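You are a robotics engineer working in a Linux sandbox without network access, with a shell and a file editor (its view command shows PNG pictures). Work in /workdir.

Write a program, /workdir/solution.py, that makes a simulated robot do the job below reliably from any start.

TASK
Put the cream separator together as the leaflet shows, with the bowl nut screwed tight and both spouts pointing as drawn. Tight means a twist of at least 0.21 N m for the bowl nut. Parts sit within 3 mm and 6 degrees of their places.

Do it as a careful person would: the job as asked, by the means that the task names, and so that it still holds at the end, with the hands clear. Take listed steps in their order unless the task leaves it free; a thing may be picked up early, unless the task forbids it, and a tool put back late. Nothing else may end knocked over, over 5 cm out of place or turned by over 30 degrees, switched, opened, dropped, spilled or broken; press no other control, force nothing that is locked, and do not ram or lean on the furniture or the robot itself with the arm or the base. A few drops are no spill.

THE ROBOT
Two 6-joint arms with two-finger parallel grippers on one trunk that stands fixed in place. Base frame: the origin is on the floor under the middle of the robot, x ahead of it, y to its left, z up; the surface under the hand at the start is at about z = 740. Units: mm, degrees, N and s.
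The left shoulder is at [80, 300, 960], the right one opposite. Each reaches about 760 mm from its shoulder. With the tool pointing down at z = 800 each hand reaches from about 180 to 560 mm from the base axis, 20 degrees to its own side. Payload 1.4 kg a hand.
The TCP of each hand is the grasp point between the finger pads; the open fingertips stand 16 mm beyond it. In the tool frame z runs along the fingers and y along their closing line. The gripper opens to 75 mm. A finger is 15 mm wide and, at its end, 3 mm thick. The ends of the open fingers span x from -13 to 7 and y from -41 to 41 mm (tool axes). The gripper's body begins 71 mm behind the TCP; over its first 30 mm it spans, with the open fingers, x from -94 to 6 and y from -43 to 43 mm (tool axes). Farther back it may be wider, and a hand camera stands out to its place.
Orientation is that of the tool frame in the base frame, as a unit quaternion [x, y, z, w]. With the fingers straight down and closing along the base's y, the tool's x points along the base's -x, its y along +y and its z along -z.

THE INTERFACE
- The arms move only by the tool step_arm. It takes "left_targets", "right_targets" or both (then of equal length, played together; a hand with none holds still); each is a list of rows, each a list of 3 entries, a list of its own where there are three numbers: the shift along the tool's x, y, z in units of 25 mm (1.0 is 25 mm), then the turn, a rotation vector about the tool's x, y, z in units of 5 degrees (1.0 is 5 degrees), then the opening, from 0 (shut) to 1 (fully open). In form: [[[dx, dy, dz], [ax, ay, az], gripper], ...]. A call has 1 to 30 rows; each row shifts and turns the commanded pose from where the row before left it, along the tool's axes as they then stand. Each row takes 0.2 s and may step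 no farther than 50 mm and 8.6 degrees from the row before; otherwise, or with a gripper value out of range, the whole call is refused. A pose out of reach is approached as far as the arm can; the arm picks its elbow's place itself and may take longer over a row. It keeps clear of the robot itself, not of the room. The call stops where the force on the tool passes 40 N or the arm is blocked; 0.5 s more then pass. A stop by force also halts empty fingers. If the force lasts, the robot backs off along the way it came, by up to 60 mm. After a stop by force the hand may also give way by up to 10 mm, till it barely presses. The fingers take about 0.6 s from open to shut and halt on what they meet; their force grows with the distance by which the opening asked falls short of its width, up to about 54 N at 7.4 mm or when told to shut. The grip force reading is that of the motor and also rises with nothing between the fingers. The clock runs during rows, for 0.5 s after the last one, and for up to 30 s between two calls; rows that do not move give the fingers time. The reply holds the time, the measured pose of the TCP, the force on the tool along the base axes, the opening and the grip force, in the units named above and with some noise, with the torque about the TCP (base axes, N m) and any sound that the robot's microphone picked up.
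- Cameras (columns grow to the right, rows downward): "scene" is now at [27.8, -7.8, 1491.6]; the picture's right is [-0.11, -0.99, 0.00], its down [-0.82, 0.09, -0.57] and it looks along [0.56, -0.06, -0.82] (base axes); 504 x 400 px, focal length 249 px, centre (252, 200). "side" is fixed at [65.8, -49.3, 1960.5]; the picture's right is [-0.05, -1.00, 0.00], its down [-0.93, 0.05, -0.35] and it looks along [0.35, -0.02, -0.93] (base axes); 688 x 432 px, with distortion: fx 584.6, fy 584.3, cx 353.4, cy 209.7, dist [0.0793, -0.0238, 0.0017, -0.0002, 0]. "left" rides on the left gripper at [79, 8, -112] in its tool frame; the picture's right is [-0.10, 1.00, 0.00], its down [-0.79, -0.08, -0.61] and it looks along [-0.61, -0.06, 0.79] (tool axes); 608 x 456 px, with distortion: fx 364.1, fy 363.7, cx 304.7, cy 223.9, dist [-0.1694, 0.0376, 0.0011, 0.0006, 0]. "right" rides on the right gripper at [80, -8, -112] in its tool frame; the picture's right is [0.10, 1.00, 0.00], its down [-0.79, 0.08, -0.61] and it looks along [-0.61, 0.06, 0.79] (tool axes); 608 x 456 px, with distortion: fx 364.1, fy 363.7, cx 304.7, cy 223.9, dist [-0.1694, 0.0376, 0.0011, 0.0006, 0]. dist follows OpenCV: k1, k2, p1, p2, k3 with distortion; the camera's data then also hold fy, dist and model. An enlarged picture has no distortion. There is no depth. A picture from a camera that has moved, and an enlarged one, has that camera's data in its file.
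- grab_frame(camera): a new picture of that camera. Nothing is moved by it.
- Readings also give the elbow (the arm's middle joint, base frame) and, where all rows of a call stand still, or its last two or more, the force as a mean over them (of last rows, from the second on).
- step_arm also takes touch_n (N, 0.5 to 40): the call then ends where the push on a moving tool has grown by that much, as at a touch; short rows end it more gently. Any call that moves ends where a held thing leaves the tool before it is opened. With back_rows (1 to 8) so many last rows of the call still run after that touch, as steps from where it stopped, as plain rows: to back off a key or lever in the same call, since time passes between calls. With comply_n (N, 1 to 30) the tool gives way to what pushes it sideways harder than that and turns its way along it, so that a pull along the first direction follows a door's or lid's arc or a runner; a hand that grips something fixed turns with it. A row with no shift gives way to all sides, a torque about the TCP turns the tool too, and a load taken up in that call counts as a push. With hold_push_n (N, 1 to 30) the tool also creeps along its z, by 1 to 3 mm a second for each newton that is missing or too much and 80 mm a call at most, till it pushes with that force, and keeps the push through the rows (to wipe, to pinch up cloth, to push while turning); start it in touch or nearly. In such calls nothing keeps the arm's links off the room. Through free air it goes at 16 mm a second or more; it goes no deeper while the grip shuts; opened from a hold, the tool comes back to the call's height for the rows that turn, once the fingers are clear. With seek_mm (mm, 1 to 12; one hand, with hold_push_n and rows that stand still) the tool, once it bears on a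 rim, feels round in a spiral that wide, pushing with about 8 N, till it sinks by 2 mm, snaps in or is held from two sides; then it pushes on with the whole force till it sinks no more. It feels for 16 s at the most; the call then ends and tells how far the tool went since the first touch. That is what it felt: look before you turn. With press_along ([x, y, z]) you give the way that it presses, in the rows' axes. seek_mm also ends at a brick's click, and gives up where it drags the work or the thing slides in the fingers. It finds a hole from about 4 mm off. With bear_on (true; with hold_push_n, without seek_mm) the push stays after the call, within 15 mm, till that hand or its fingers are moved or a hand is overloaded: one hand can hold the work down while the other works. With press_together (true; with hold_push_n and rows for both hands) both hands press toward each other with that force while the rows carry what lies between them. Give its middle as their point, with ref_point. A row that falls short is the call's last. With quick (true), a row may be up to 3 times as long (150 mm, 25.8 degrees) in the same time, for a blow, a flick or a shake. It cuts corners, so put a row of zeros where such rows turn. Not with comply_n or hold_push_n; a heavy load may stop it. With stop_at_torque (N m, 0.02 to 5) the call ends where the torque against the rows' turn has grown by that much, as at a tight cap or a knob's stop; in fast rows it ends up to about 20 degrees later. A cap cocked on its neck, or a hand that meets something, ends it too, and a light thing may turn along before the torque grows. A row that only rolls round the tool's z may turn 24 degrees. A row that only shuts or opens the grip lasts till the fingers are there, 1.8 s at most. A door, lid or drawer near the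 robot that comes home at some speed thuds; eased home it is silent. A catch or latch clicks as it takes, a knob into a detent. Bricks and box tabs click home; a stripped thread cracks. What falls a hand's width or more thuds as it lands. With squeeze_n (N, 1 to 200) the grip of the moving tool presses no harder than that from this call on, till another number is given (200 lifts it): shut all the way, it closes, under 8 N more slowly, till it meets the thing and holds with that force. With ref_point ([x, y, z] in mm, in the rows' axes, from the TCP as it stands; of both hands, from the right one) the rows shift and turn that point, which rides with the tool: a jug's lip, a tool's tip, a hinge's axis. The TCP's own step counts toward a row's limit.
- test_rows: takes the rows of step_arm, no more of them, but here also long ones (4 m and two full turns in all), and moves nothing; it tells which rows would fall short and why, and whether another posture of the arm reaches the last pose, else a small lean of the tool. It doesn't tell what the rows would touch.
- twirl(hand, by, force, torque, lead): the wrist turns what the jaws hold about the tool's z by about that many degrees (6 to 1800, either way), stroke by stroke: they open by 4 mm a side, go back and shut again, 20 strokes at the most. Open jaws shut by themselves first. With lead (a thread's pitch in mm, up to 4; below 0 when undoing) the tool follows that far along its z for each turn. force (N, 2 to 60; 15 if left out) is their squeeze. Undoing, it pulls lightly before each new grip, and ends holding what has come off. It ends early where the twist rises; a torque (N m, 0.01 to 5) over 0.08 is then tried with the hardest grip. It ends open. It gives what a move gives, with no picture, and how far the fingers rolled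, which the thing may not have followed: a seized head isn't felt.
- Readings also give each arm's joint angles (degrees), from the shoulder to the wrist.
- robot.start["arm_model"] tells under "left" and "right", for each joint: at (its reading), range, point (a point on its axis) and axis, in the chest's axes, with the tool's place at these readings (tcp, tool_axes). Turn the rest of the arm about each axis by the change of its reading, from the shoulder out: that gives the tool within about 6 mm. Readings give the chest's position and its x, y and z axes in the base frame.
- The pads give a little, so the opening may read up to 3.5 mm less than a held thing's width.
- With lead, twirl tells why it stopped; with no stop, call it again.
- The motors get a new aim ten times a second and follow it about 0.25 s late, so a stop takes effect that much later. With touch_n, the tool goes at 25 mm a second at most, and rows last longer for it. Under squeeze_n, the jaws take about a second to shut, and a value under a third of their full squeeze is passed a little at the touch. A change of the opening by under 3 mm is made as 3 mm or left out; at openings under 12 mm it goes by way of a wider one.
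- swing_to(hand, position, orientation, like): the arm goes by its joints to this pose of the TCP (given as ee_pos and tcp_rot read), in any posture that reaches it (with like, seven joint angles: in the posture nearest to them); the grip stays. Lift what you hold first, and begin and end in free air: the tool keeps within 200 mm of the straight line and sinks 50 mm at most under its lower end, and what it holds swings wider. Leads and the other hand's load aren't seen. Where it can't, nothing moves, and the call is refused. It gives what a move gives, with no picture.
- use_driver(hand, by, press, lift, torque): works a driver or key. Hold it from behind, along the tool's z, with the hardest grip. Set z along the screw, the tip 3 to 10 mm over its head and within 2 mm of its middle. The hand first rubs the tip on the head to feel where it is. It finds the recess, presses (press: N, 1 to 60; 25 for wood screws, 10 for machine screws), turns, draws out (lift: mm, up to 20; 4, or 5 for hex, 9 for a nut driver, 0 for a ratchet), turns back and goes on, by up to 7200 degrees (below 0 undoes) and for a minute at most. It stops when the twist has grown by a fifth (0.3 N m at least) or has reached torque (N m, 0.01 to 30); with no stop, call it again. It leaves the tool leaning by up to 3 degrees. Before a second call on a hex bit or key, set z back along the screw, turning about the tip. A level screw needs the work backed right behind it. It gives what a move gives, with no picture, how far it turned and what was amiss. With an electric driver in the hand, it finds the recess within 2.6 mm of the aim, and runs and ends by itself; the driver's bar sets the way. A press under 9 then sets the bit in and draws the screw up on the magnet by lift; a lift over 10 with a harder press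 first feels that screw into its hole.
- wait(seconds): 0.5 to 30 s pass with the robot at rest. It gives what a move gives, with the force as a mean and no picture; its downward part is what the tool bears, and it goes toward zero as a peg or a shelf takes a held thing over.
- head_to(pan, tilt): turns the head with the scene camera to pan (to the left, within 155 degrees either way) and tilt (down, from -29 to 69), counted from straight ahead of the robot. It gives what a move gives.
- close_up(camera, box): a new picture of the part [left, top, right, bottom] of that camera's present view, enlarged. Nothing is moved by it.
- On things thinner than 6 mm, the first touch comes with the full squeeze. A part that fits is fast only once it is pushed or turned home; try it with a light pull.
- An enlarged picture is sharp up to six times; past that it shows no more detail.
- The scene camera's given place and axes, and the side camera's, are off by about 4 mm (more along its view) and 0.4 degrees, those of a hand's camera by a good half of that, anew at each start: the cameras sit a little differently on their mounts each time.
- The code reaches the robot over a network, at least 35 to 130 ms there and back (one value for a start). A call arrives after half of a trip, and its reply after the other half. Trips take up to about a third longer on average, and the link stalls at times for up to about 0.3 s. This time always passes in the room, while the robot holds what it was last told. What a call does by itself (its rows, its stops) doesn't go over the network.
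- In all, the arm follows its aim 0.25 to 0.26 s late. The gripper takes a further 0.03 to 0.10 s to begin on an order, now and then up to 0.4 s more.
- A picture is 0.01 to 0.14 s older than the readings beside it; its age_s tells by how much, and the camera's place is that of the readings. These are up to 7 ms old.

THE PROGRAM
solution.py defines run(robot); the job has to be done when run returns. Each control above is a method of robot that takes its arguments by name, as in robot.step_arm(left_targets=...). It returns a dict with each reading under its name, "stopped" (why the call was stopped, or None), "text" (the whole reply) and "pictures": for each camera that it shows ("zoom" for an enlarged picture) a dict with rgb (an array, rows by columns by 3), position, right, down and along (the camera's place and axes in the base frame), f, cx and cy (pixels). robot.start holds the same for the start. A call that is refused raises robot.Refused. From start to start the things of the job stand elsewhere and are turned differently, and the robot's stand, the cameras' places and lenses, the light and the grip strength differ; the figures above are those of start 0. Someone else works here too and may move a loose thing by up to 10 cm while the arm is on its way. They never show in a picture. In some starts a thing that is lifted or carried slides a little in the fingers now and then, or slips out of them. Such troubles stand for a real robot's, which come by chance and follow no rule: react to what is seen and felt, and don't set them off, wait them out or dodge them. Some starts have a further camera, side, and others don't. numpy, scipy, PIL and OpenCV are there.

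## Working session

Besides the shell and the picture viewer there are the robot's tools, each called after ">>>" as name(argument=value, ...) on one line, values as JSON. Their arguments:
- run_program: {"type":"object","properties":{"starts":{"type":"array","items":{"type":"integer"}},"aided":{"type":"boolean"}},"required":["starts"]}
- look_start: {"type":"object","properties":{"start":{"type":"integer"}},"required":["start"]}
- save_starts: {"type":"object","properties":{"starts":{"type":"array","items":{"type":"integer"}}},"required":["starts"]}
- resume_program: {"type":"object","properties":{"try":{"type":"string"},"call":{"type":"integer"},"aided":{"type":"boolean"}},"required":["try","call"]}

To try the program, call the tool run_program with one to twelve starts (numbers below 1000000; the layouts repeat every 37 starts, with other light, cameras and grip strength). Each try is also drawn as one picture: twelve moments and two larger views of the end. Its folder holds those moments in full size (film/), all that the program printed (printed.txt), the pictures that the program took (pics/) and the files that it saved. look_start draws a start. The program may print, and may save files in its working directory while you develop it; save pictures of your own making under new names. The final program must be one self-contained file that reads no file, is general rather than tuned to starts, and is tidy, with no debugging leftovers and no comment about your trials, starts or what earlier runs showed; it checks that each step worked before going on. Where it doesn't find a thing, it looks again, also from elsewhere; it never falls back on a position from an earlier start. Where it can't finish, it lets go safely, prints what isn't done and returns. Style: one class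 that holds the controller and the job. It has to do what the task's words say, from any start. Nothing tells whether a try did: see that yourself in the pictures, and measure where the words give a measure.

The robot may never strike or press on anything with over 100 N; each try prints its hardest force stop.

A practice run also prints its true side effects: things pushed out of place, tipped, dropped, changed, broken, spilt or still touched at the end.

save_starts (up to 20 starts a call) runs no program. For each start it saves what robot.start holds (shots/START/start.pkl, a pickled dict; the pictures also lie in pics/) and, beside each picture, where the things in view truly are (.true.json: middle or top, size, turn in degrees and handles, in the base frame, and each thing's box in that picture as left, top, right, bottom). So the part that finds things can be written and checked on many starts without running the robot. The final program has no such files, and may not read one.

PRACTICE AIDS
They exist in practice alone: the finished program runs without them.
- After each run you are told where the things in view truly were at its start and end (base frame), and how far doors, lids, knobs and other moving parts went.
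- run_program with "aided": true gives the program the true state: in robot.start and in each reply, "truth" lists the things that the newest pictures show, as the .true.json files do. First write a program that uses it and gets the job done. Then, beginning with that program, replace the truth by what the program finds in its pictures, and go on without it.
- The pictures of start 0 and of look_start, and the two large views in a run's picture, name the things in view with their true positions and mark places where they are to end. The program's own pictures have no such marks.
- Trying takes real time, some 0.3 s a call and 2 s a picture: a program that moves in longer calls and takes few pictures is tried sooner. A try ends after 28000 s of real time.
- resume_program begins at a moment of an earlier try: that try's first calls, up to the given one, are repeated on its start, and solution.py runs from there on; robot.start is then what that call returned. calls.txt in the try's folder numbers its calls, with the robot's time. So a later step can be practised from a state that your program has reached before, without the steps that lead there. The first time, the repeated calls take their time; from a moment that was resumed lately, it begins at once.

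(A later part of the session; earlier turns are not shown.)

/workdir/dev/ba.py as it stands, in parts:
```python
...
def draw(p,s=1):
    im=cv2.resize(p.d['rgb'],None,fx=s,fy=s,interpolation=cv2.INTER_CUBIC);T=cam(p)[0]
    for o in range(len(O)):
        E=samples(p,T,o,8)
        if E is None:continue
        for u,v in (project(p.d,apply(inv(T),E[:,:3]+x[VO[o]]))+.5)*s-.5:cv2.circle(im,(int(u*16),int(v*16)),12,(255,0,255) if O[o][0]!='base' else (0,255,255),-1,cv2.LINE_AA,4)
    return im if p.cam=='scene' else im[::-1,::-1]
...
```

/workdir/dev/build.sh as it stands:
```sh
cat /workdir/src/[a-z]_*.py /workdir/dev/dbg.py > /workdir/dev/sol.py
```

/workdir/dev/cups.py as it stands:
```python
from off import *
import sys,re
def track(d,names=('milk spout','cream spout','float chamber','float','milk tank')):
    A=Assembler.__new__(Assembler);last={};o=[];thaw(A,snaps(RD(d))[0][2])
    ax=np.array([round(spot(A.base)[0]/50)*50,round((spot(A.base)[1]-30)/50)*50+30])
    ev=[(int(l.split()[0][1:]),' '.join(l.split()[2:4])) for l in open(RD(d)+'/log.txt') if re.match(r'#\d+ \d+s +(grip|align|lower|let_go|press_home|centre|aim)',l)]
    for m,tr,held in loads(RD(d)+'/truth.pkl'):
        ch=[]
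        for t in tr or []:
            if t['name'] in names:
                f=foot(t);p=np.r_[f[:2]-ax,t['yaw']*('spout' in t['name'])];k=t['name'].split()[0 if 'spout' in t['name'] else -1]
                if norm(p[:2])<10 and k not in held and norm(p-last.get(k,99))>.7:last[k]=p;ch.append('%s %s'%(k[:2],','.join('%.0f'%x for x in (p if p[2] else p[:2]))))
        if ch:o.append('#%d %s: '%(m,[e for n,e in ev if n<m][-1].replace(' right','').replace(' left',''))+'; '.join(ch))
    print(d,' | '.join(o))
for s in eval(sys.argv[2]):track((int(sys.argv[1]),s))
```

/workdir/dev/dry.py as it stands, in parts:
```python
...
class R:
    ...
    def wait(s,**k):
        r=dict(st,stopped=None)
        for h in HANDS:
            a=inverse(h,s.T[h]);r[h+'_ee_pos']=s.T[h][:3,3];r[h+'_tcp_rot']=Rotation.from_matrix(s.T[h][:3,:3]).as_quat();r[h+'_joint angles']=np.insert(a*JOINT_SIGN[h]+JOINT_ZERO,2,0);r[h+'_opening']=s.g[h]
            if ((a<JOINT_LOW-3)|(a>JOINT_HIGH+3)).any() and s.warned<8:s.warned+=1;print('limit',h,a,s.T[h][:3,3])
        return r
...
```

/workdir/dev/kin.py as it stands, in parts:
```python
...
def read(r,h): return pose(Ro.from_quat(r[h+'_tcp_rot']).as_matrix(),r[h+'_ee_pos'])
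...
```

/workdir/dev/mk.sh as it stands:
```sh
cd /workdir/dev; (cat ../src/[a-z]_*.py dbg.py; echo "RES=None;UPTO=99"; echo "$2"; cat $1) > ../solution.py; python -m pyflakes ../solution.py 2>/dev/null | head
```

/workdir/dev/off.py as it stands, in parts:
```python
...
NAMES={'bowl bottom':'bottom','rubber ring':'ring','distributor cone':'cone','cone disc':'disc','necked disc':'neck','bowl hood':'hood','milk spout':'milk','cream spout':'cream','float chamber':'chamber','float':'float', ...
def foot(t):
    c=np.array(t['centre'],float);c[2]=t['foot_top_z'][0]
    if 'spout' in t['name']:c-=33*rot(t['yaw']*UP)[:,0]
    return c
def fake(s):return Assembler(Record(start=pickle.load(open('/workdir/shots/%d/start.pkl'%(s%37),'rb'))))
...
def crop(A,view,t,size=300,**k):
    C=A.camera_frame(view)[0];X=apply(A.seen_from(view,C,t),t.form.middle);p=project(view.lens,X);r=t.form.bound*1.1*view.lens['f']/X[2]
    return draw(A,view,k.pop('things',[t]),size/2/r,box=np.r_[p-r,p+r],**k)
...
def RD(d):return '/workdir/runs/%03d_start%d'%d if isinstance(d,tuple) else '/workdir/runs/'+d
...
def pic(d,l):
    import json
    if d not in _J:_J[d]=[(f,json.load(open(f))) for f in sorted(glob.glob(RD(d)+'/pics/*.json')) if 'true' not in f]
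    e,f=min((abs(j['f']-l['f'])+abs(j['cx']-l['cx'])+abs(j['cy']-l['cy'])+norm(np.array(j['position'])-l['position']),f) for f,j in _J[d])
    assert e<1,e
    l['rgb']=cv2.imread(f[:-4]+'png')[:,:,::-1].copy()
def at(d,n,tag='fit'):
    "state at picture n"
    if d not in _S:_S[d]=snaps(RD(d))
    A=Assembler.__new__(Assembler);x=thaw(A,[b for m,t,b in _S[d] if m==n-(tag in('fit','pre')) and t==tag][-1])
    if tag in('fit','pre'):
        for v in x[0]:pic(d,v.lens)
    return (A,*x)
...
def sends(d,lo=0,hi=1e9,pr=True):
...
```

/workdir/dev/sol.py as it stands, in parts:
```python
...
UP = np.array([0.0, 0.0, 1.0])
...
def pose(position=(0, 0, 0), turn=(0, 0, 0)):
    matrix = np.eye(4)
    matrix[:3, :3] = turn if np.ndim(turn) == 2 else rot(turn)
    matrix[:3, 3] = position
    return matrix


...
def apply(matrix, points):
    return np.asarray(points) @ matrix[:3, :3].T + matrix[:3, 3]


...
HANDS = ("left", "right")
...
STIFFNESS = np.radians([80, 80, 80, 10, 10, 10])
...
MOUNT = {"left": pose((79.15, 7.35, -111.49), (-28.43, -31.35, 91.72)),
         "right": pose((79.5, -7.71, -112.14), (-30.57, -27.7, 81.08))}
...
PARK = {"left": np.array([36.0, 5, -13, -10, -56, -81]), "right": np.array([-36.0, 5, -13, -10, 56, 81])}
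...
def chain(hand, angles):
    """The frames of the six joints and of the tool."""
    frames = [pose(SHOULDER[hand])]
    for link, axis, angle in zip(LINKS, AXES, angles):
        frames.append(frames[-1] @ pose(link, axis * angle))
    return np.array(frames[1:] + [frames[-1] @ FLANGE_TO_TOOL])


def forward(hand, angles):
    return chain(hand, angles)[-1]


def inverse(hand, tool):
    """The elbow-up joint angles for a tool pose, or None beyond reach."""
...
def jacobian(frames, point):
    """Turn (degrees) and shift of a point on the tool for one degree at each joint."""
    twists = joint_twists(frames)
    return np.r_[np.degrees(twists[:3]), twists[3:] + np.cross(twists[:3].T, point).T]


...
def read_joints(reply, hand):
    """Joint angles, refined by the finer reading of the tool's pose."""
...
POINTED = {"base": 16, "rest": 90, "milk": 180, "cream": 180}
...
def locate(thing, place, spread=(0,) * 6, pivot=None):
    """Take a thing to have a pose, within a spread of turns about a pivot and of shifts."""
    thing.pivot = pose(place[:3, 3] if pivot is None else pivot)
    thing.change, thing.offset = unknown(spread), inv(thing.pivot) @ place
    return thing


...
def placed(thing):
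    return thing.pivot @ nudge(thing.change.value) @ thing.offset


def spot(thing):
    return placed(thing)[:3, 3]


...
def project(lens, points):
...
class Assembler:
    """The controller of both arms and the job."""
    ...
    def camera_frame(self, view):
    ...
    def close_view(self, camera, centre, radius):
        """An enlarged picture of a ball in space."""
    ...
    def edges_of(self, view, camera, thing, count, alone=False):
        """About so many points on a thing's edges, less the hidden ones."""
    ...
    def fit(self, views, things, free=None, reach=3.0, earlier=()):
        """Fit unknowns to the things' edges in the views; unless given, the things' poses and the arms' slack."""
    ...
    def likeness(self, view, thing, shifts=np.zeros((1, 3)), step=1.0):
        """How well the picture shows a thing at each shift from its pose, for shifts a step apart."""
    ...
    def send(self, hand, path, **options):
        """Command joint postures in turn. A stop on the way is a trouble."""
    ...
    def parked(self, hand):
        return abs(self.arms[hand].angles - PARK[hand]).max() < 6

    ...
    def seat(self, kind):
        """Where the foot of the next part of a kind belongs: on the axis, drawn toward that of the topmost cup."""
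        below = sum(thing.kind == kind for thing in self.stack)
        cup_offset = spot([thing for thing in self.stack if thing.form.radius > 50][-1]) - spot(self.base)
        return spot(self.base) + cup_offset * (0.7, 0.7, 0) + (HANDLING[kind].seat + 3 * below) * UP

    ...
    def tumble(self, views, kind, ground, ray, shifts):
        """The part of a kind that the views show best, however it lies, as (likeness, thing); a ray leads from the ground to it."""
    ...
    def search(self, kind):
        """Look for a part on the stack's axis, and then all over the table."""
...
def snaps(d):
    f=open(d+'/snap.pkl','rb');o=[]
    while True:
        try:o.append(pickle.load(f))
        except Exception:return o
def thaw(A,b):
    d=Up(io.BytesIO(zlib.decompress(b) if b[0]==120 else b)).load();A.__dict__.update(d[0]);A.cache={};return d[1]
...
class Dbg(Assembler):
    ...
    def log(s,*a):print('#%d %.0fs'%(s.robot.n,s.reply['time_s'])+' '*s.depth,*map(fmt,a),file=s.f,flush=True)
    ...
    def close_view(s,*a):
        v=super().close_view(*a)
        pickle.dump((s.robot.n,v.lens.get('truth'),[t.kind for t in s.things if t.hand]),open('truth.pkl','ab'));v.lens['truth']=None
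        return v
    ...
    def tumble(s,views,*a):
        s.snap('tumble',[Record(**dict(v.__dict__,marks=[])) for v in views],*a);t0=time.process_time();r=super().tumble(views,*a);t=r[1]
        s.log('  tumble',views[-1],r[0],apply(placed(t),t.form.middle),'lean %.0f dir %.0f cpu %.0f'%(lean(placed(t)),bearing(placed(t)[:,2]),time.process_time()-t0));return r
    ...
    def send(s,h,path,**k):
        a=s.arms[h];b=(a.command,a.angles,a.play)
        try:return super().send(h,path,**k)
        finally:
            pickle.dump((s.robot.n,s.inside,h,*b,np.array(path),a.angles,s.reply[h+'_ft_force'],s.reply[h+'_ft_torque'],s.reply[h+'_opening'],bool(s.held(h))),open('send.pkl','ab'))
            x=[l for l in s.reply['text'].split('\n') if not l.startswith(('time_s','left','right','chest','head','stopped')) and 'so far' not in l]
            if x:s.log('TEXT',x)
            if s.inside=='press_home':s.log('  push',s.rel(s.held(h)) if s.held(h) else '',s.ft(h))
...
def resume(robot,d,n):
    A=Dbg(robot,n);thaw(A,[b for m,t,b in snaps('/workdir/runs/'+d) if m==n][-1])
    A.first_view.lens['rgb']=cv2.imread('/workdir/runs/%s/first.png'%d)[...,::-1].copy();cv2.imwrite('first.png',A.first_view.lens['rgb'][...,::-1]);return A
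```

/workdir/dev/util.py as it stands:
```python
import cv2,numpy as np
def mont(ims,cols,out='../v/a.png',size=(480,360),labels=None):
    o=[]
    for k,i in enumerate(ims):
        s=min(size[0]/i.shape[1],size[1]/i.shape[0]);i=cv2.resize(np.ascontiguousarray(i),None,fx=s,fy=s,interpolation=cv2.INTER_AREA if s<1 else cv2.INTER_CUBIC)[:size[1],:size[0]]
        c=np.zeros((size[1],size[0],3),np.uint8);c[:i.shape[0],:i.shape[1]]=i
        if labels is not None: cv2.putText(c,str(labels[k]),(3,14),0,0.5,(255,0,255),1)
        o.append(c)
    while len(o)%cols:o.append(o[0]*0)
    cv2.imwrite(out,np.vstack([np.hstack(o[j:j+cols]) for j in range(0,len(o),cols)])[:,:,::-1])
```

```bash
cd /workdir/dev; cat > r6.py <<'E'
def run(robot):
    A=resume(robot,'029_start37',931)
    A.reply=robot.start;o={x[0]:x for x in loads('/workdir/runs/029_start37/send.pkl')}
    arm=A.arms['left'];arm.angles=read_joints(A.reply,'left');arm.command=o[941][3]
    arm.opening=22.;A.send('left',[arm.command],squeeze_n=200);print(arm.angles)
    A.send('left',o[942][6]);A.send('left',o[943][6]);print(arm.angles)
    for i in range(3):A.close_view('right',A.seat('tank')+40*UP,110);print(robot.wait(seconds=2)['text'][-60:])
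def loads(f):
    f=open(f,'rb');o=[]
    while True:
        try:o.append(pickle.load(f))
        except Exception:return o
E
sh mk.sh r6.py; NB=1 python cups.py 29 '(33,34,38,40)' | sed 's/.*let_go float/float/'; for s in 33 34 38 40; do grep -E 'centre|let_go plug' ../runs/029_start$s/log.txt | tr '\n' ' '; grep ' stack ' ../runs/029_start$s/log.txt | tail -n 1; done
```

```text
float: fl 0,1 | #1077 let_go tank: cr 0,-1,-90; ch 1,-2; fl 1,-2 | #1113 centre plug: mi -1,0,89; cr -1,-1,-90; ch -1,-2; fl -1,-2 | #1117 centre plug: ch 0,-1; fl 0,-2
float: fl 1,1 | #1016 centre plug: ch -1,1; fl -1,1 | #1022 centre plug: ch 0,1; fl 0,1 | #1028 centre plug: cr 2,-1,-90; ch 2,-1; fl 2,0
float: fl 1,-1 | #1025 let_go tank: cr 1,0,-90; ch 1,0; fl 2,0 | #1066 centre plug: cr -1,-1,-90; ch -2,-1; fl -1,-1
float: fl 0,-2 | #941 align tank: cr 1,-2,-90; ch 2,-1; fl 1,-2 | #960 align tank: ch 1,-2; fl 1,-3 | #991 let_go tank: mi 0,-1,89
#1112 1516s   centre plug #1118 1518s   let_go plug #1128 1527s   stack [-0. -0.  0.] [-0.1  0.  -0.1] mi [-1.   0.2] 0.3 cr [-1.5 -0. ] -0.4 ch [-0.5  0.1] fl [-0.6  1.2] ta [-0.7 -1.2] pl [-1.2 -0.2]
#1015 1405s   centre plug #1029 1413s   let_go plug #1039 1423s   stack [0.1 0.1 0. ] [-0.  0. -0.] mi [-0.3 -0.7] 0.5 cr [0.4 0.5] -0.2 ch [0.9 0.1] fl [-0.2  0.2] ta [1.7 0.1] pl [1.1 0.8]
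#1065 1441s   centre plug #1092 1455s   let_go plug #1102 1465s   stack [-0.  -0.  -0.1] [-0.  -0.1 -0.1] mi [-0.1 -0.5] -0.2 cr [-1.2  0.6] -0.0 ch [-1.8 -0.2] fl [ 0.1 -0.5] ta [-1.7 -1.7] pl [-2.5 -1.3]
#1028 1387s   centre plug #1030 1387s   let_go plug #1040 1396s   stack [0.1 0.1 0. ] [-0. -0.  0.] mi [0.5 0.3] 0.1 cr [ 0.9 -0.1] 0.9 ch [ 1. -1.] fl [ 0.3 -0.2] ta [ 0.5 -0.9] pl [ 0.  -0.1]
```

>>> resume_program(try="029_start37", call=940, aided=true)

```text
start 37: the program ran to its end; ended at 1350 s after 9 calls; force stops 0; side effects: none; picture: runs/031_start37/film.png
truly, at the start (base frame, mm): bowl bottom middle [608.0, -280.0, 780.0], turned 97.0 degrees; rubber ring middle [480.0, -379.0, 751.0], turned -68.0 degrees; distributor cone middle [558.0, -528.0, 759.0], turned 40.0 degrees; cone disc middle [301.0, -315.0, 768.0], turned -92.0 degrees; cone disc middle [298.0, -397.0, 768.0], turned -92.0 degrees; cone disc middle [295.0, -479.0, 768.0], turned -92.0 degrees; cone disc middle [292.0, -561.0, 768.0], turned -92.0 degrees; cone disc middle [383.0, -318.0, 768.0], turned -92.0 degrees; cone disc middle [380.0, -400.0, 768.0], turned -92.0 degrees; cone disc middle [374.0, -564.0, 768.0], turned -92.0 degrees; necked disc middle [377.0, -482.0, 773.0], turned -92.0 degrees; bowl hood middle [604.0, -399.0, 769.0], turned -117.0 degrees; milk spout middle [571.0, 56.0, 769.0], turned -14.0 degrees; cream spout middle [348.0, 353.0, 757.0], turned -100.0 degrees; float chamber middle [393.0, 67.0, 761.0], turned -179.0 degrees; float middle [293.0, -104.0, 753.0], turned -144.0 degrees
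truly, at the end (base frame, mm): milk spout middle [450.0, -88.0, 874.0], turned 90.0 degrees; cream spout middle [450.0, -155.0, 914.0], turned -90.0 degrees; float chamber middle [451.0, -123.0, 945.0], turned 163.0 degrees; milk tank middle [451.0, -123.0, 1002.0], turned 127.0 degrees; tank stopper middle [337.0, -439.0, 801.0], turned -92.0 degrees; drying board middle [337.0, -439.0, 759.0], turned -92.0 degrees; ring rest middle [480.0, -380.0, 744.0], turned -68.0 degrees
[-44.4  25.  -18.6 -59.6  19.5  18.7]
[-46.2  20.7 -25.6 -48.   21.2  20.1]
.0, 1.0, 0.0], [0.0, 0.0, 1.0]]
head pan, tilt: [-0.1, 58.0]
.0, 1.0, 0.0], [0.0, 0.0, 1.0]]
head pan, tilt: [-0.1, 58.0]
.0, 1.0, 0.0], [0.0, 0.0, 1.0]]
head pan, tilt: [-0.1, 58.0]
```

```bash
cd /workdir/dev; cat > cupfit.py <<'E'
from off import *
import off,sys
def data():
    for s in (33,34,37,38,40):
        d=(29,s);T={m+1:tr for m,tr,h in loads(RD(d)+'/truth.pkl')}
        for m,tag,b in snaps(RD(d)):
            if tag!='fit' or m<600 or s==37 and m>940:continue
            A=Assembler.__new__(Assembler);V,t=thaw(A,b)
            if len(V)<2 or not any(x.kind=='cream' for x in A.stack):continue
            for v in V:pic(d,v.lens)
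            ax=np.array([round(spot(A.base)[0]/50)*50,round((spot(A.base)[1]-30)/50)*50+30])
            tr={NAMES.get(x['name'],'tank'):foot(x)[:2]-ax for k in(m,m+1) for x in T.get(k) or [] if x['name'] in('milk spout','cream spout','float chamber','milk tank')}
            yield s,m,A,V,t,tr
def ev(f,pr=0):
    E={}
    for s,m,A,V,t,tr in data():
        f(A,V,t)
        for x in A.stack+[t]*(not t.hand):
            if x.kind in tr:E.setdefault(x.kind,[]).append(np.r_[s,(spot(x)-spot(A.base))[:2]-tr[x.kind]])
    for k,e in E.items():
        e=np.array(e);print('  ',k,len(e),'mean',e[:,1:].mean(0),'sd',e[:,1:].std(0),*[e[e[:,0]==s,1:].mean(0).round(1) for s in sorted(set(e[:,0]))])
def wide(sp,z=0):
    def f(A,V,t):
        L=[x for x in A.stack if x.form.radius>50]
        for x in L[1:]:locate(x,placed(x),(0,0,3*(x.kind in POINTED),sp,sp,z))
        A.fit(V,L+[t],reach=2);A.fit(V,L+[t],reach=2)
    return f
if __name__=='__main__':
    ev(lambda *a:0);print('wide');ev(wide(5));print('widez');ev(wide(5,.4))
E
python cupfit.py; python - <<'E'
import pickle
T=pickle.load(open('truth.pkl','rb'));print(T[0][0])
E
```

```text
   milk 53 mean [-0.58  0.55] sd [0.45 0.54] [-0.6 -0. ] [-1.2  0.4] [-0.5  1. ] [-0.6  0.5] [-0.1  0.9]
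   cream 53 mean [-0.22  0.69] sd [0.55 0.69] [-0.3  0.3] [-0.7  0.3] [0.4 0.9] [-0.3  0.7] [0.  1.3]
   chamber 48 mean [-0.54  0.97] sd [0.62 0.81] [-0.3  0.5] [-1.6  0.5] [-0.1  1. ] [-0.2  1.1] [-0.4  1.6]
wide
   milk 53 mean [-0.54  0.17] sd [0.77 1.29] [-0.6 -0.1] [-1.5 -0.1] [-0.5  1.1] [-0.6  0.2] [0.3 0.1]
   cream 53 mean [-0.25  0.54] sd [0.65 1.14] [-0.5 -0. ] [-0.9  0.3] [0.5 0.9] [-0.4  1. ] [0.1 0.6]
   chamber 48 mean [-0.55  0.74] sd [0.71 1.01] [-0.4  0.1] [-1.7  0.3] [-0.   0.9] [-0.2  1.2] [-0.2  1.1]
widez
   milk 53 mean [-0.5   0.15] sd [0.76 1.21] [-0.7  0.1] [-1.4  0.2] [-0.4  1.1] [-0.5  0.1] [ 0.4 -0.3]
   cream 53 mean [-0.23  0.53] sd [0.73 0.98] [-0.5  0.2] [-1.   0.3] [0.6 0.8] [-0.4  0.8] [0.4 0.7]
   chamber 48 mean [-0.55  0.66] sd [0.66 1.  ] [-0.5  0.1] [-1.6  0.5] [0.  0.8] [-0.2  1.2] [-0.3  0.8]
{'name': 'bowl bottom', 'centre': [608.0, -280.0, 780.0], 'size': [70.0, 70.0, 80.0], 'yaw': 97.0, 'tilt': 0, 'foot_top_z': [740.0, 820.0], 'box': [-17, 281, 33, 323]}
```

```bash
cd /workdir/dev; NB=1 python - <<'E'
from cupfit import *
ims=[];lab=[]
for s,m,A,V,t,tr in data():
    if s in(34,40):
        wide(5)(A,V,t)
        print(s,m,t.kind,t.hand,'P' if A.parked('left') else '-','P' if A.parked('right') else '-',*['%s %s %s'%(x.kind[:2],(spot(x)-spot(A.base))[:2].round(1),tr.get(x.kind,np.zeros(0)).round(1)) for x in A.stack if x.kind in('milk','chamber')],[[len(k.points) for k in v.marks if k.thing is A.base] for v in V])
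        if t.kind=='tank' and not t.hand:
            v=V[1];ims.append(draw(A,v,[x for x in A.stack if x.form.radius>50],k=2)[:,200:960])
mont(ims,2,size=(760,912))
E
```

```text
34 894 chamber left - P mi [-1.2 -1.3] [ 0.4 -1. ] [[34], [50]]
34 913 chamber None - P mi [-1.4 -1.2] [ 0.4 -1. ] [[9], [48]]
34 926 float left - P mi [-1.  -0.3] [ 0.4 -1. ] ch [-0.5  0.9] [1. 0.] [[], [74]]
34 931 float left - P mi [-0.8 -0.7] [ 0.4 -1. ] ch [-0.3  0.3] [1. 0.] [[], [71]]
34 946 float None - P mi [-1.  -1.1] [ 0.4 -1. ] ch [-0.6 -0.1] [1. 0.] [[], [57]]
34 960 tank left - P mi [-1.3 -1.3] [ 0.4 -1. ] ch [-0.5  2.3] [1. 0.] [[], [61]]
34 968 tank left - P mi [-0.6 -0.3] [ 0.4 -1. ] ch [-0.5  1. ] [1. 0.] [[], [79]]
34 981 tank None - P mi [-1.4 -1.7] [ 0.4 -1. ] ch [-1.2 -0.6] [1. 0.] [[], [60]]
34 994 plug left - P mi [-1.2 -1.4] [ 0.4 -1. ] ch [-1.1 -0.2] [1. 0.] [[], [58]]
34 998 plug left - P mi [-1.3 -1.8] [ 0.4 -1. ] ch [-1.1 -0.3] [1. 0.] [[], [54]]
34 1034 plug None - P mi [-0.2 -0.7] [ 0.4 -1. ] ch [ 0.6 -1. ] [ 2. -1.] [[], [78]]
40 849 chamber right P - mi [-0.5  0.1] [-0.6 -1. ] [[68], [30]]
40 864 chamber None P - mi [-0.5 -0.2] [-0.6 -1. ] [[67], [21]]
40 881 float right P - mi [-0.5  0.2] [-0.6 -1. ] ch [ 0.3 -0.5] [ 1. -2.] [[73], []]
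40 885 float right P - mi [-0.7  0.1] [-0.6 -1. ] ch [ 0.2 -0.4] [ 1. -2.] [[69], []]
40 902 float None P - mi [-0.7  0.1] [-0.6 -1. ] ch [ 0.5 -0.3] [ 1. -2.] [[69], []]
40 919 tank left - P mi [-0.5 -1.2] [-0.6 -1. ] ch [1.  0.4] [ 1. -2.] [[], []]
40 926 tank left - P mi [-0.3 -2.4] [-0.6 -1. ] ch [ 1.3 -0.7] [ 1. -2.] [[], []]
40 942 tank left - P mi [-0.4 -1.2] [-0.6 -1. ] ch [ 1.6 -1.3] [ 2. -1.] [[], []]
40 961 tank left - P mi [ 0.2 -0.7] [-0.6 -1. ] ch [ 0.9 -3.4] [ 1. -2.] [[], []]
40 992 tank None - P mi [0.8 0.8] [ 0.4 -1. ] ch [ 1.5 -1. ] [ 1. -2.] [[], []]
40 1006 plug right P - mi [ 0.2 -0.4] [ 0.4 -1. ] ch [ 0.6 -0.2] [ 1. -2.] [[87], []]
40 1014 plug right P - mi [ 1.9 -4.3] [ 0.4 -1. ] ch [ 1.  -0.3] [ 1. -2.] [[107], []]
40 1035 plug None P - mi [ 1.3 -3. ] [ 0.4 -1. ] ch [ 1.  -0.6] [ 1. -2.] [[97], []]
```

View /workdir/v/a.png

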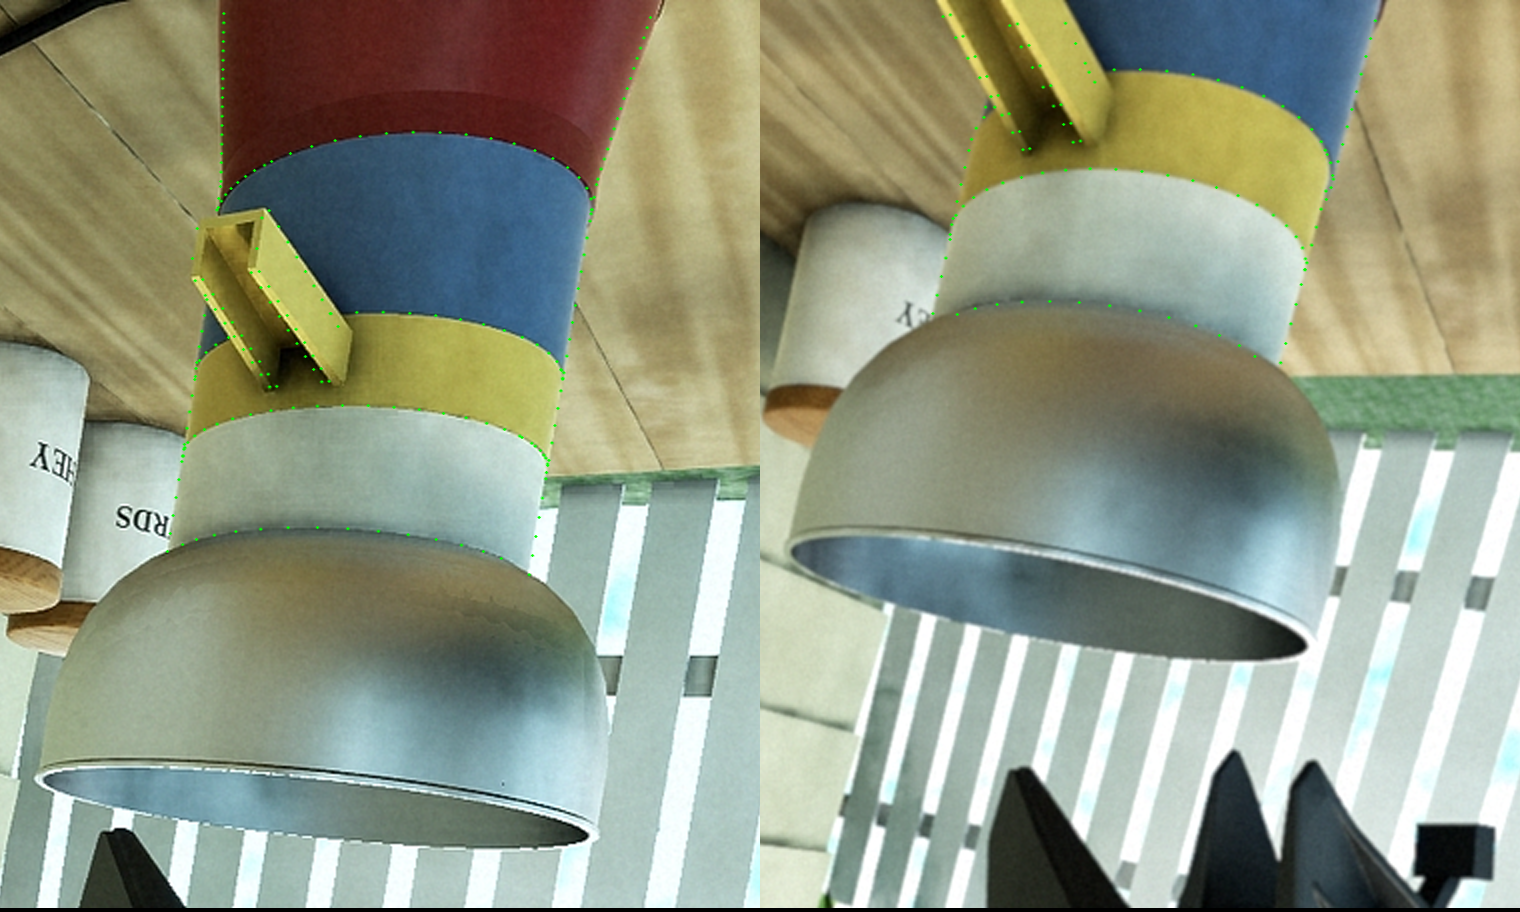

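```bash
cd /workdir/dev; NB=1 python - <<'E'
from off import *
A=fake(0)
for h in HANDS:
    C=forward(h,PARK[h])@MOUNT[h];print(h,C[:3,3],C[:3,2],forward(h,PARK[h])[:3,3],project(A.lenses[h],apply(inv(MOUNT[h]),[(0,37,16),(0,-37,16)])).round().tolist())
    for x,y in((400,-120),(500,-120),(400,80),(500,80)):
        print(x,y,project(A.lenses[h],apply(inv(C),[(x,y,740+z) for z in(60,110,220,350)])).round().tolist())
for s in (33,34,37,38,40):
    d=(29,s);B=Assembler.__new__(Assembler);thaw(B,snaps(RD(d))[0][2]);print(s,[B.arms[h].zero.value.round(1) for h in HANDS])
E
grep -n "PARK" ../src/*.py | cut -c1-150
```

```text
left [ 313.04  512.55 1116.46] [ 0.6  -0.8   0.07] [ 396.53  404.13 1121.3 ] [[395.0, 180.0], [218.0, 194.0]]
400 -120 [[67.0, 65.0], [72.0, 93.0], [87.0, 156.0], [107.0, 234.0]]
500 -120 [[126.0, 61.0], [132.0, 87.0], [146.0, 147.0], [165.0, 219.0]]
400 80 [[77.0, -11.0], [84.0, 25.0], [102.0, 111.0], [130.0, 220.0]]
500 80 [[156.0, -8.0], [163.0, 25.0], [182.0, 103.0], [208.0, 201.0]]
right [ 312.82 -513.33 1116.58] [0.6  0.8  0.07] [ 396.53 -404.13 1121.3 ] [[391.0, 194.0], [215.0, 180.0]]
400 -120 [[529.0, -34.0], [522.0, 5.0], [502.0, 98.0], [472.0, 216.0]]
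500 -120 [[444.0, -26.0], [436.0, 8.0], [416.0, 91.0], [388.0, 196.0]]
400 80 [[541.0, 53.0], [535.0, 82.0], [520.0, 150.0], [498.0, 232.0]]
500 80 [[478.0, 50.0], [472.0, 78.0], [457.0, 140.0], [436.0, 216.0]]
33 [array([0.2, 0.2, 0.6, 2.5, 0.1, 0.9]), array([-0.3, -0.4,  0.1,  2.5, -0.3,  2.7])]
34 [array([-0.4, -0.2, -0.6,  3. ,  1.2,  1.3]), array([ 0.7,  0.1, -1.5,  6.2, -1.3, -2.2])]
37 [array([-0.3,  0. , -0.1,  3.1, -0.4,  0.3]), array([ 0.3, -0.2,  0.5, -5.1, -0.2,  5.7])]
38 [array([-0.2, -0.1,  0.2, -1.2,  0.4,  1.4]), array([-0.7,  0. ,  0.6, -0.4,  2.9,  1.3])]
40 [array([ 0.1,  0.6,  0.3, -4.7, -0.3,  1.9]), array([-0.5,  0.7,  0.1,  0.9,  2.7, -2.1])]
../src/a_geo.py:120:PARK = {"left": np.array([36.0, 5, -13, -10, -56, -81]), "right": np.array([-36.0, 5, -13, -10, 56, 81])}
../src/f_find.py:91:        return chosen[:1] + sorted(chosen[1:], key=lambda angles: -abs(angles[0] - PARK[hand][0]))
../src/f_find.py:112:            for angles in self.lookouts(hand, [spot(thing) + thing.form.height / 2 * UP for thing in self.things], 11) + [PARK[ha
../src/g_move.py:144:        return abs(self.arms[hand].angles - PARK[hand]).max() < 6
../src/g_move.py:149:            self.travel(hand, PARK[hand])
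```

```bash
cd /workdir/dev; NB=1 python - <<'E'
from off import *
import re
for h in HANDS:
    C=forward(h,PARK[h])@MOUNT[h]
    for a in(12,15):print(inverse(h,C@pose(turn=(a,0,0))@inv(MOUNT[h])),(C@pose(turn=(a,0,0)))[:3,2])
for d in [(29,33),(29,34),(29,37),(29,38),(29,40)]:
    S=sends(d,pr=False);o={x[0]:x for x in S};L=open(RD(d)+'/log.txt').read()
    r=np.array([x[3]-x[4]-x[5] for x in S if x[1]=='grip' and not x[-1] and x[2]=='left']);print(d,'empty',r.mean(0).round(2),r.std(0).round(2))
    for kind in ('milk','cream','chamber','tank'):
        n=int(re.search(r'#(\d+) \d+s +lower '+kind,L).group(1));x=o[n+1];h=x[2];res=x[3]-x[4]-x[5]
        A,V,t=at(d,max(m for m,tg,b in snaps(RD(d)) if m<=n and tg=='fit')+1)
        fr=chain(h,x[4]);sl=jacobian(fr,apply(fr[-1]@placed(t),(0,0,30)));u=np.degrees(sl[5])/1000/STIFFNESS
        m=int(re.search(r'#(\d+) \d+s +let_go '+kind,L).group(1));y=o[m+1]
        if kind in('milk','tank'):print('   ',kind,res.round(2),'per N',u.round(2),'jump',(y[7]-y[4]).round(2))
E
```

```text
[ 30.89   4.21 -10.01 -15.74 -42.33 -75.16] [ 0.64 -0.76 -0.13]
[ 29.7    4.28  -9.4  -16.69 -38.93 -74.13] [ 0.64 -0.74 -0.18]
[-30.9    4.2   -9.96 -15.79  42.33  75.15] [ 0.64  0.76 -0.13]
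[-29.71   4.26  -9.34 -16.75  38.93  74.12] [ 0.64  0.74 -0.18]
(29, 33) empty [-0.22 -0.7   0.16  0.41  0.12  0.18] [0.18 0.42 0.43 0.6  0.24 0.22]
    milk [-0.35 -0.46 -0.71 -0.43  0.42 -0.49] per N [ 0.   -0.4  -0.29 -0.87  0.25 -0.23] jump [-0.07  0.01 -0.2  -0.49  0.52 -0.42]
    tank [-0.16 -1.32 -0.75 -1.88  0.26 -0.7 ] per N [ 0.   -0.4  -0.32 -1.14  0.09 -0.41] jump [ 0.07 -0.33  0.   -1.5  -0.01 -0.41]
(29, 34) empty [ 0.04 -0.09 -0.    0.04 -0.01 -0.11] [0.18 0.26 0.45 0.48 0.23 0.24]
    milk [ 0.33 -0.71 -0.38  0.48 -0.41 -0.46] per N [ 0.   -0.35 -0.25 -0.57 -0.39  0.21] jump [ 0.01 -0.02  0.   -0.11  0.06  0.03]
    tank [ 0.18 -1.2  -0.77 -1.5  -0.1   0.46] per N [ 0.   -0.36 -0.29 -0.92 -0.18  0.34] jump [ 0.06 -0.87 -0.03 -1.62 -0.08  0.3 ]
(29, 37) empty [ 0.18  0.16 -0.32 -0.06 -0.05 -0.32] [0.33 0.33 0.3  0.29 0.2  0.3 ]
    milk [ 0.31 -0.55 -0.22  0.37  0.29 -0.03] per N [ 0.   -0.28 -0.18 -0.01  0.62 -0.26] jump [-0.03  0.06 -0.32  0.5   0.02  0.18]
    tank [ 0.16 -1.64  0.95 -3.43 -0.45  0.38] per N [ 0.   -0.4  -0.32 -1.12 -0.11  0.4 ] jump [-0.01  0.24 -1.56 -0.98 -0.11  0.39]
(29, 38) empty [-0.    0.17 -0.26  0.33  0.18 -0.03] [0.12 0.27 0.36 0.46 0.15 0.16]
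    milk [ 0.21 -0.8  -0.28 -0.5   0.29  0.07] per N [ 0.   -0.38 -0.27 -0.74  0.09  0.19] jump [-0.01 -0.05 -0.   -0.07  0.06 -0.03]
    tank [ 0.14 -0.46 -1.42 -1.62 -0.26  0.57] per N [ 0.   -0.37 -0.29 -0.91 -0.2   0.33] jump [-0.08 -0.01  0.01 -2.19  0.    0.3 ]
(29, 40) empty [ 0.38  0.45 -0.05  0.05 -0.3  -0.43] [0.27 0.28 0.4  0.6  0.48 0.44]
    milk [ 0.19 -0.35 -0.88  0.87 -0.29 -0.21] per N [ 0.   -0.32 -0.21 -0.25 -0.57  0.23] jump [ 0.03 -0.   -0.   -0.7  -0.02  0.1 ]
    tank [ 0.53 -0.85 -0.66 -2.16 -0.51 -0.36] per N [ 0.   -0.42 -0.3  -1.    0.07 -0.37] jump [ 0.04 -0.48 -0.41 -0.14 -0.19 -0.18]
```

```bash
cd /workdir/runs; for d in 029_start33 029_start34 029_start38 029_start40 026_start25 026_start30; do echo $d $(grep -m1 'put_on plug' $d/log.txt | cut -d' ' -f6-); grep -B3 -A9 'press_home' $d/log.txt | grep -E ' at | push' | tail -n 7 | sed 's/^#[0-9]* [0-9]*s *//; s/T\[.*//' | tr -s ' ' | sed 's/push//; s/lean //' | tr '\n' ' '; echo; done
```

```text
029_start33 r t40 s0 h10 y20 c2.3
at [ -0.6 -1.2 243. ] [0. 0.1] F[4. 1.3 1.7]   [ -0.3 -1.9 238. ] [-0.8 -0.2] F[-0.5 -1.2 9. ]   [ -2.6 -2.5 235.3] [-0.3 0.1] F[-2.2 -1.7 12.7]   [ -7.4 -4.9 221.8] [1.8 1.2] F[ 0.6 0. 17.2]   [ -8.8 -6. 218.1] [2.1 1.6] F[ 1. 0.8 22.6]   [ -5.6 -4.3 224. ] [1.3 1.1] F[-2.1 -0.2 8.7]   [ -3. -2.8 229. ] [0.5 0.7] F[-1.4 -0.9 1. ]  
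029_start34 l t50 s0 h-60 y30 c2.5
at [ -1.1 0.7 240.8] [ 0.4 -0.4] F[ 1.7 -1.1 0.6]   [ -5.3 3.2 232.3] [ 0.8 -0.7] F[ 1.2 -1.2 8.1]   [ -7.3 4.6 227.4] [ 1.4 -1.1] F[-0.3 0.3 11.5]   [ -9.5 5.8 220.7] [ 2.4 -1.5] F[ 0.8 -0.2 17.8]   [-10.7 5.9 217.1] [ 3. -1.8] F[ 1. -0.5 20. ]   [ -7. 3.9 225.5] [ 1.9 -1.2] F[ 0.6 0.1 11.9]   [ -4.1 3. 229.7] [ 1.1 -0.8] F[-2.1 1.4 -2.6]  
029_start38 r t45 s0 h20 y10 c2.8
at [ 1.5 1.1 241.3] [-0.3 -0.1] F[2.7 1.9 1.9]   [ 0.2 0.5 238.9] [-1. -0.4] F[ 0.5 0.2 10.3]   [ -2.4 -0.3 236.1] [-0.3 0.1] F[-1.6 -1.6 11.3]   [ -4.4 -1.4 232.1] [0.4 0.5] F[-1.4 -1. 17.9]   [-10.3 -4.8 217.7] [2.4 1.7] F[ 1.2 0.4 20.8]   [ -6.3 -2.5 224.3] [1.2 0.9] F[ 0.1 0.8 12.6]   [ -3.7 -1. 227.9] [0.5 0.4] F[ 1.3 0.8 -0.3]  
029_start40 r t40 s0 h-40 y60 c1.7
at [ 0.4 -1.3 242.2] [0.2 0.1] F[2. 0.6 3.1]   [ -1.5 -1.7 234.8] [ 0.1 -0.1] F[ 0.3 -0.6 7.9]   [ -4.8 -2.2 226.7] [1.4 0.2] F[-0.6 0.2 9.4]   [ -5.9 -2.2 225. ] [1.8 0.4] F[-0.9 0.6 16.7]   [ -7.9 -2.9 220.1] [2.5 0.6] F[ 1.3 -0.1 21.1]   [ -3.8 -2.2 226.9] [1.1 0.2] F[ 2. 0.5 13.4]   [ -0.8 -1.2 230.6] [ 0.2 -0.1] F[1.7 1.7 2.3]  
026_start25 l t50 s0 h-60 y30 c2.8
at [ 1.8 -0.2 241.2] [-0. 0.1] F[ 1.3 -1.3 2.9]   [ 0.9 0. 238.4] [-0.7 0.5] F[-1. 0.5 11. ]   [ -4.6 3.5 223.9] [ 1.4 -0.7] F[-1.4 0.2 12.9]   [ -6.3 3.6 221.5] [ 1.8 -0.9] F[-1.3 1. 16.4]   [ -8.2 4.7 213.5] [ 2.8 -1.5] F[ 0.6 -1.2 20.1]   [ -4.6 3.4 224. ] [ 1.4 -0.6] F[-1. 0.2 11.3]   [ -1.1 1.7 228.6] [ 0.5 -0.2] F[-1.3 0.3 -1. ]  
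026_start30 r t40 s0 h-20 y40 c1.8
at [ 0.2 -0.4 241.4] [-0.4 -0.2] F[2. 1.1 2.6]   [ -0.5 -1. 239.2] [-1.2 -0.5] F[-2.7 -1.2 7. ]   [ -2.6 -2.2 237.4] [-0.8 -0.3] F[ 0. -0.7 15.6]   [ -8.3 -4.5 224. ] [1.3 0.6] F[-0.2 1.1 17.3]   [ -9.9 -5.6 219.8] [2.2 0.9] F[ 0.7 0.8 22.6]   [ -6.1 -3.8 225.9] [0.8 0.3] F[-1. 0.2 10.7]   [ -3.4 -2.1 229. ] [ 0.1 -0. ] F[-1.1 -0.3 0.5]  
```

```bash
cd /workdir/dev; NB=1 python - <<'E'
from off import *
d=(29,39);ims=[];lab=[]
for m,tag,b in snaps(RD(d)):
    if tag=='tumble' and m<150:
        A=Assembler.__new__(Assembler);V,*a=thaw(A,b)
        for v in V:
            if v.camera=='scene':v.lens['rgb']=cv2.imread(RD(d)+'/table142.png')[...,::-1].copy()
            else:pic(d,v.lens)
        s,t=A.tumble(V,*a)
        for v in V:
            C=A.camera_frame(v)[0];n=[len(e.points) if e else 0 for e in(A.edges_of(v,C,t,200,al) for al in(0,1==1))] if 0 else [len(e.points) if e else 0 for e in(A.edges_of(v,C,t,200,al) for al in(False,True))]
            ims.append(crop(A,v,t));lab.append('%.2f %s'%(A.likeness(v,t)[0],n))
mont(ims,5,size=(300,300),labels=lab)
E
python - <<'E'
import pickle,numpy as np
T=pickle.load(open('/workdir/dev/truth.pkl','rb'));L=pickle.load(open('/workdir/dev/lay.pkl','rb'))
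P=np.array([np.array(t['centre'][:2])-L[s]['base'][1][:2,3] for s in range(37) for t in T[s]]+[(L[s][k][1]-L[s]['base'][1])[:2,3] for s in range(37) for k in('nut','tank')])
print(np.sort(P,0)[[0,1,2,3,-4,-3,-2,-1]].T.round())
E
```

```text
[[-232. -232. -222. -220.  230.  236.  246.  256.]
 [-545. -536. -530. -524.  479.  491.  502.  503.]]
```

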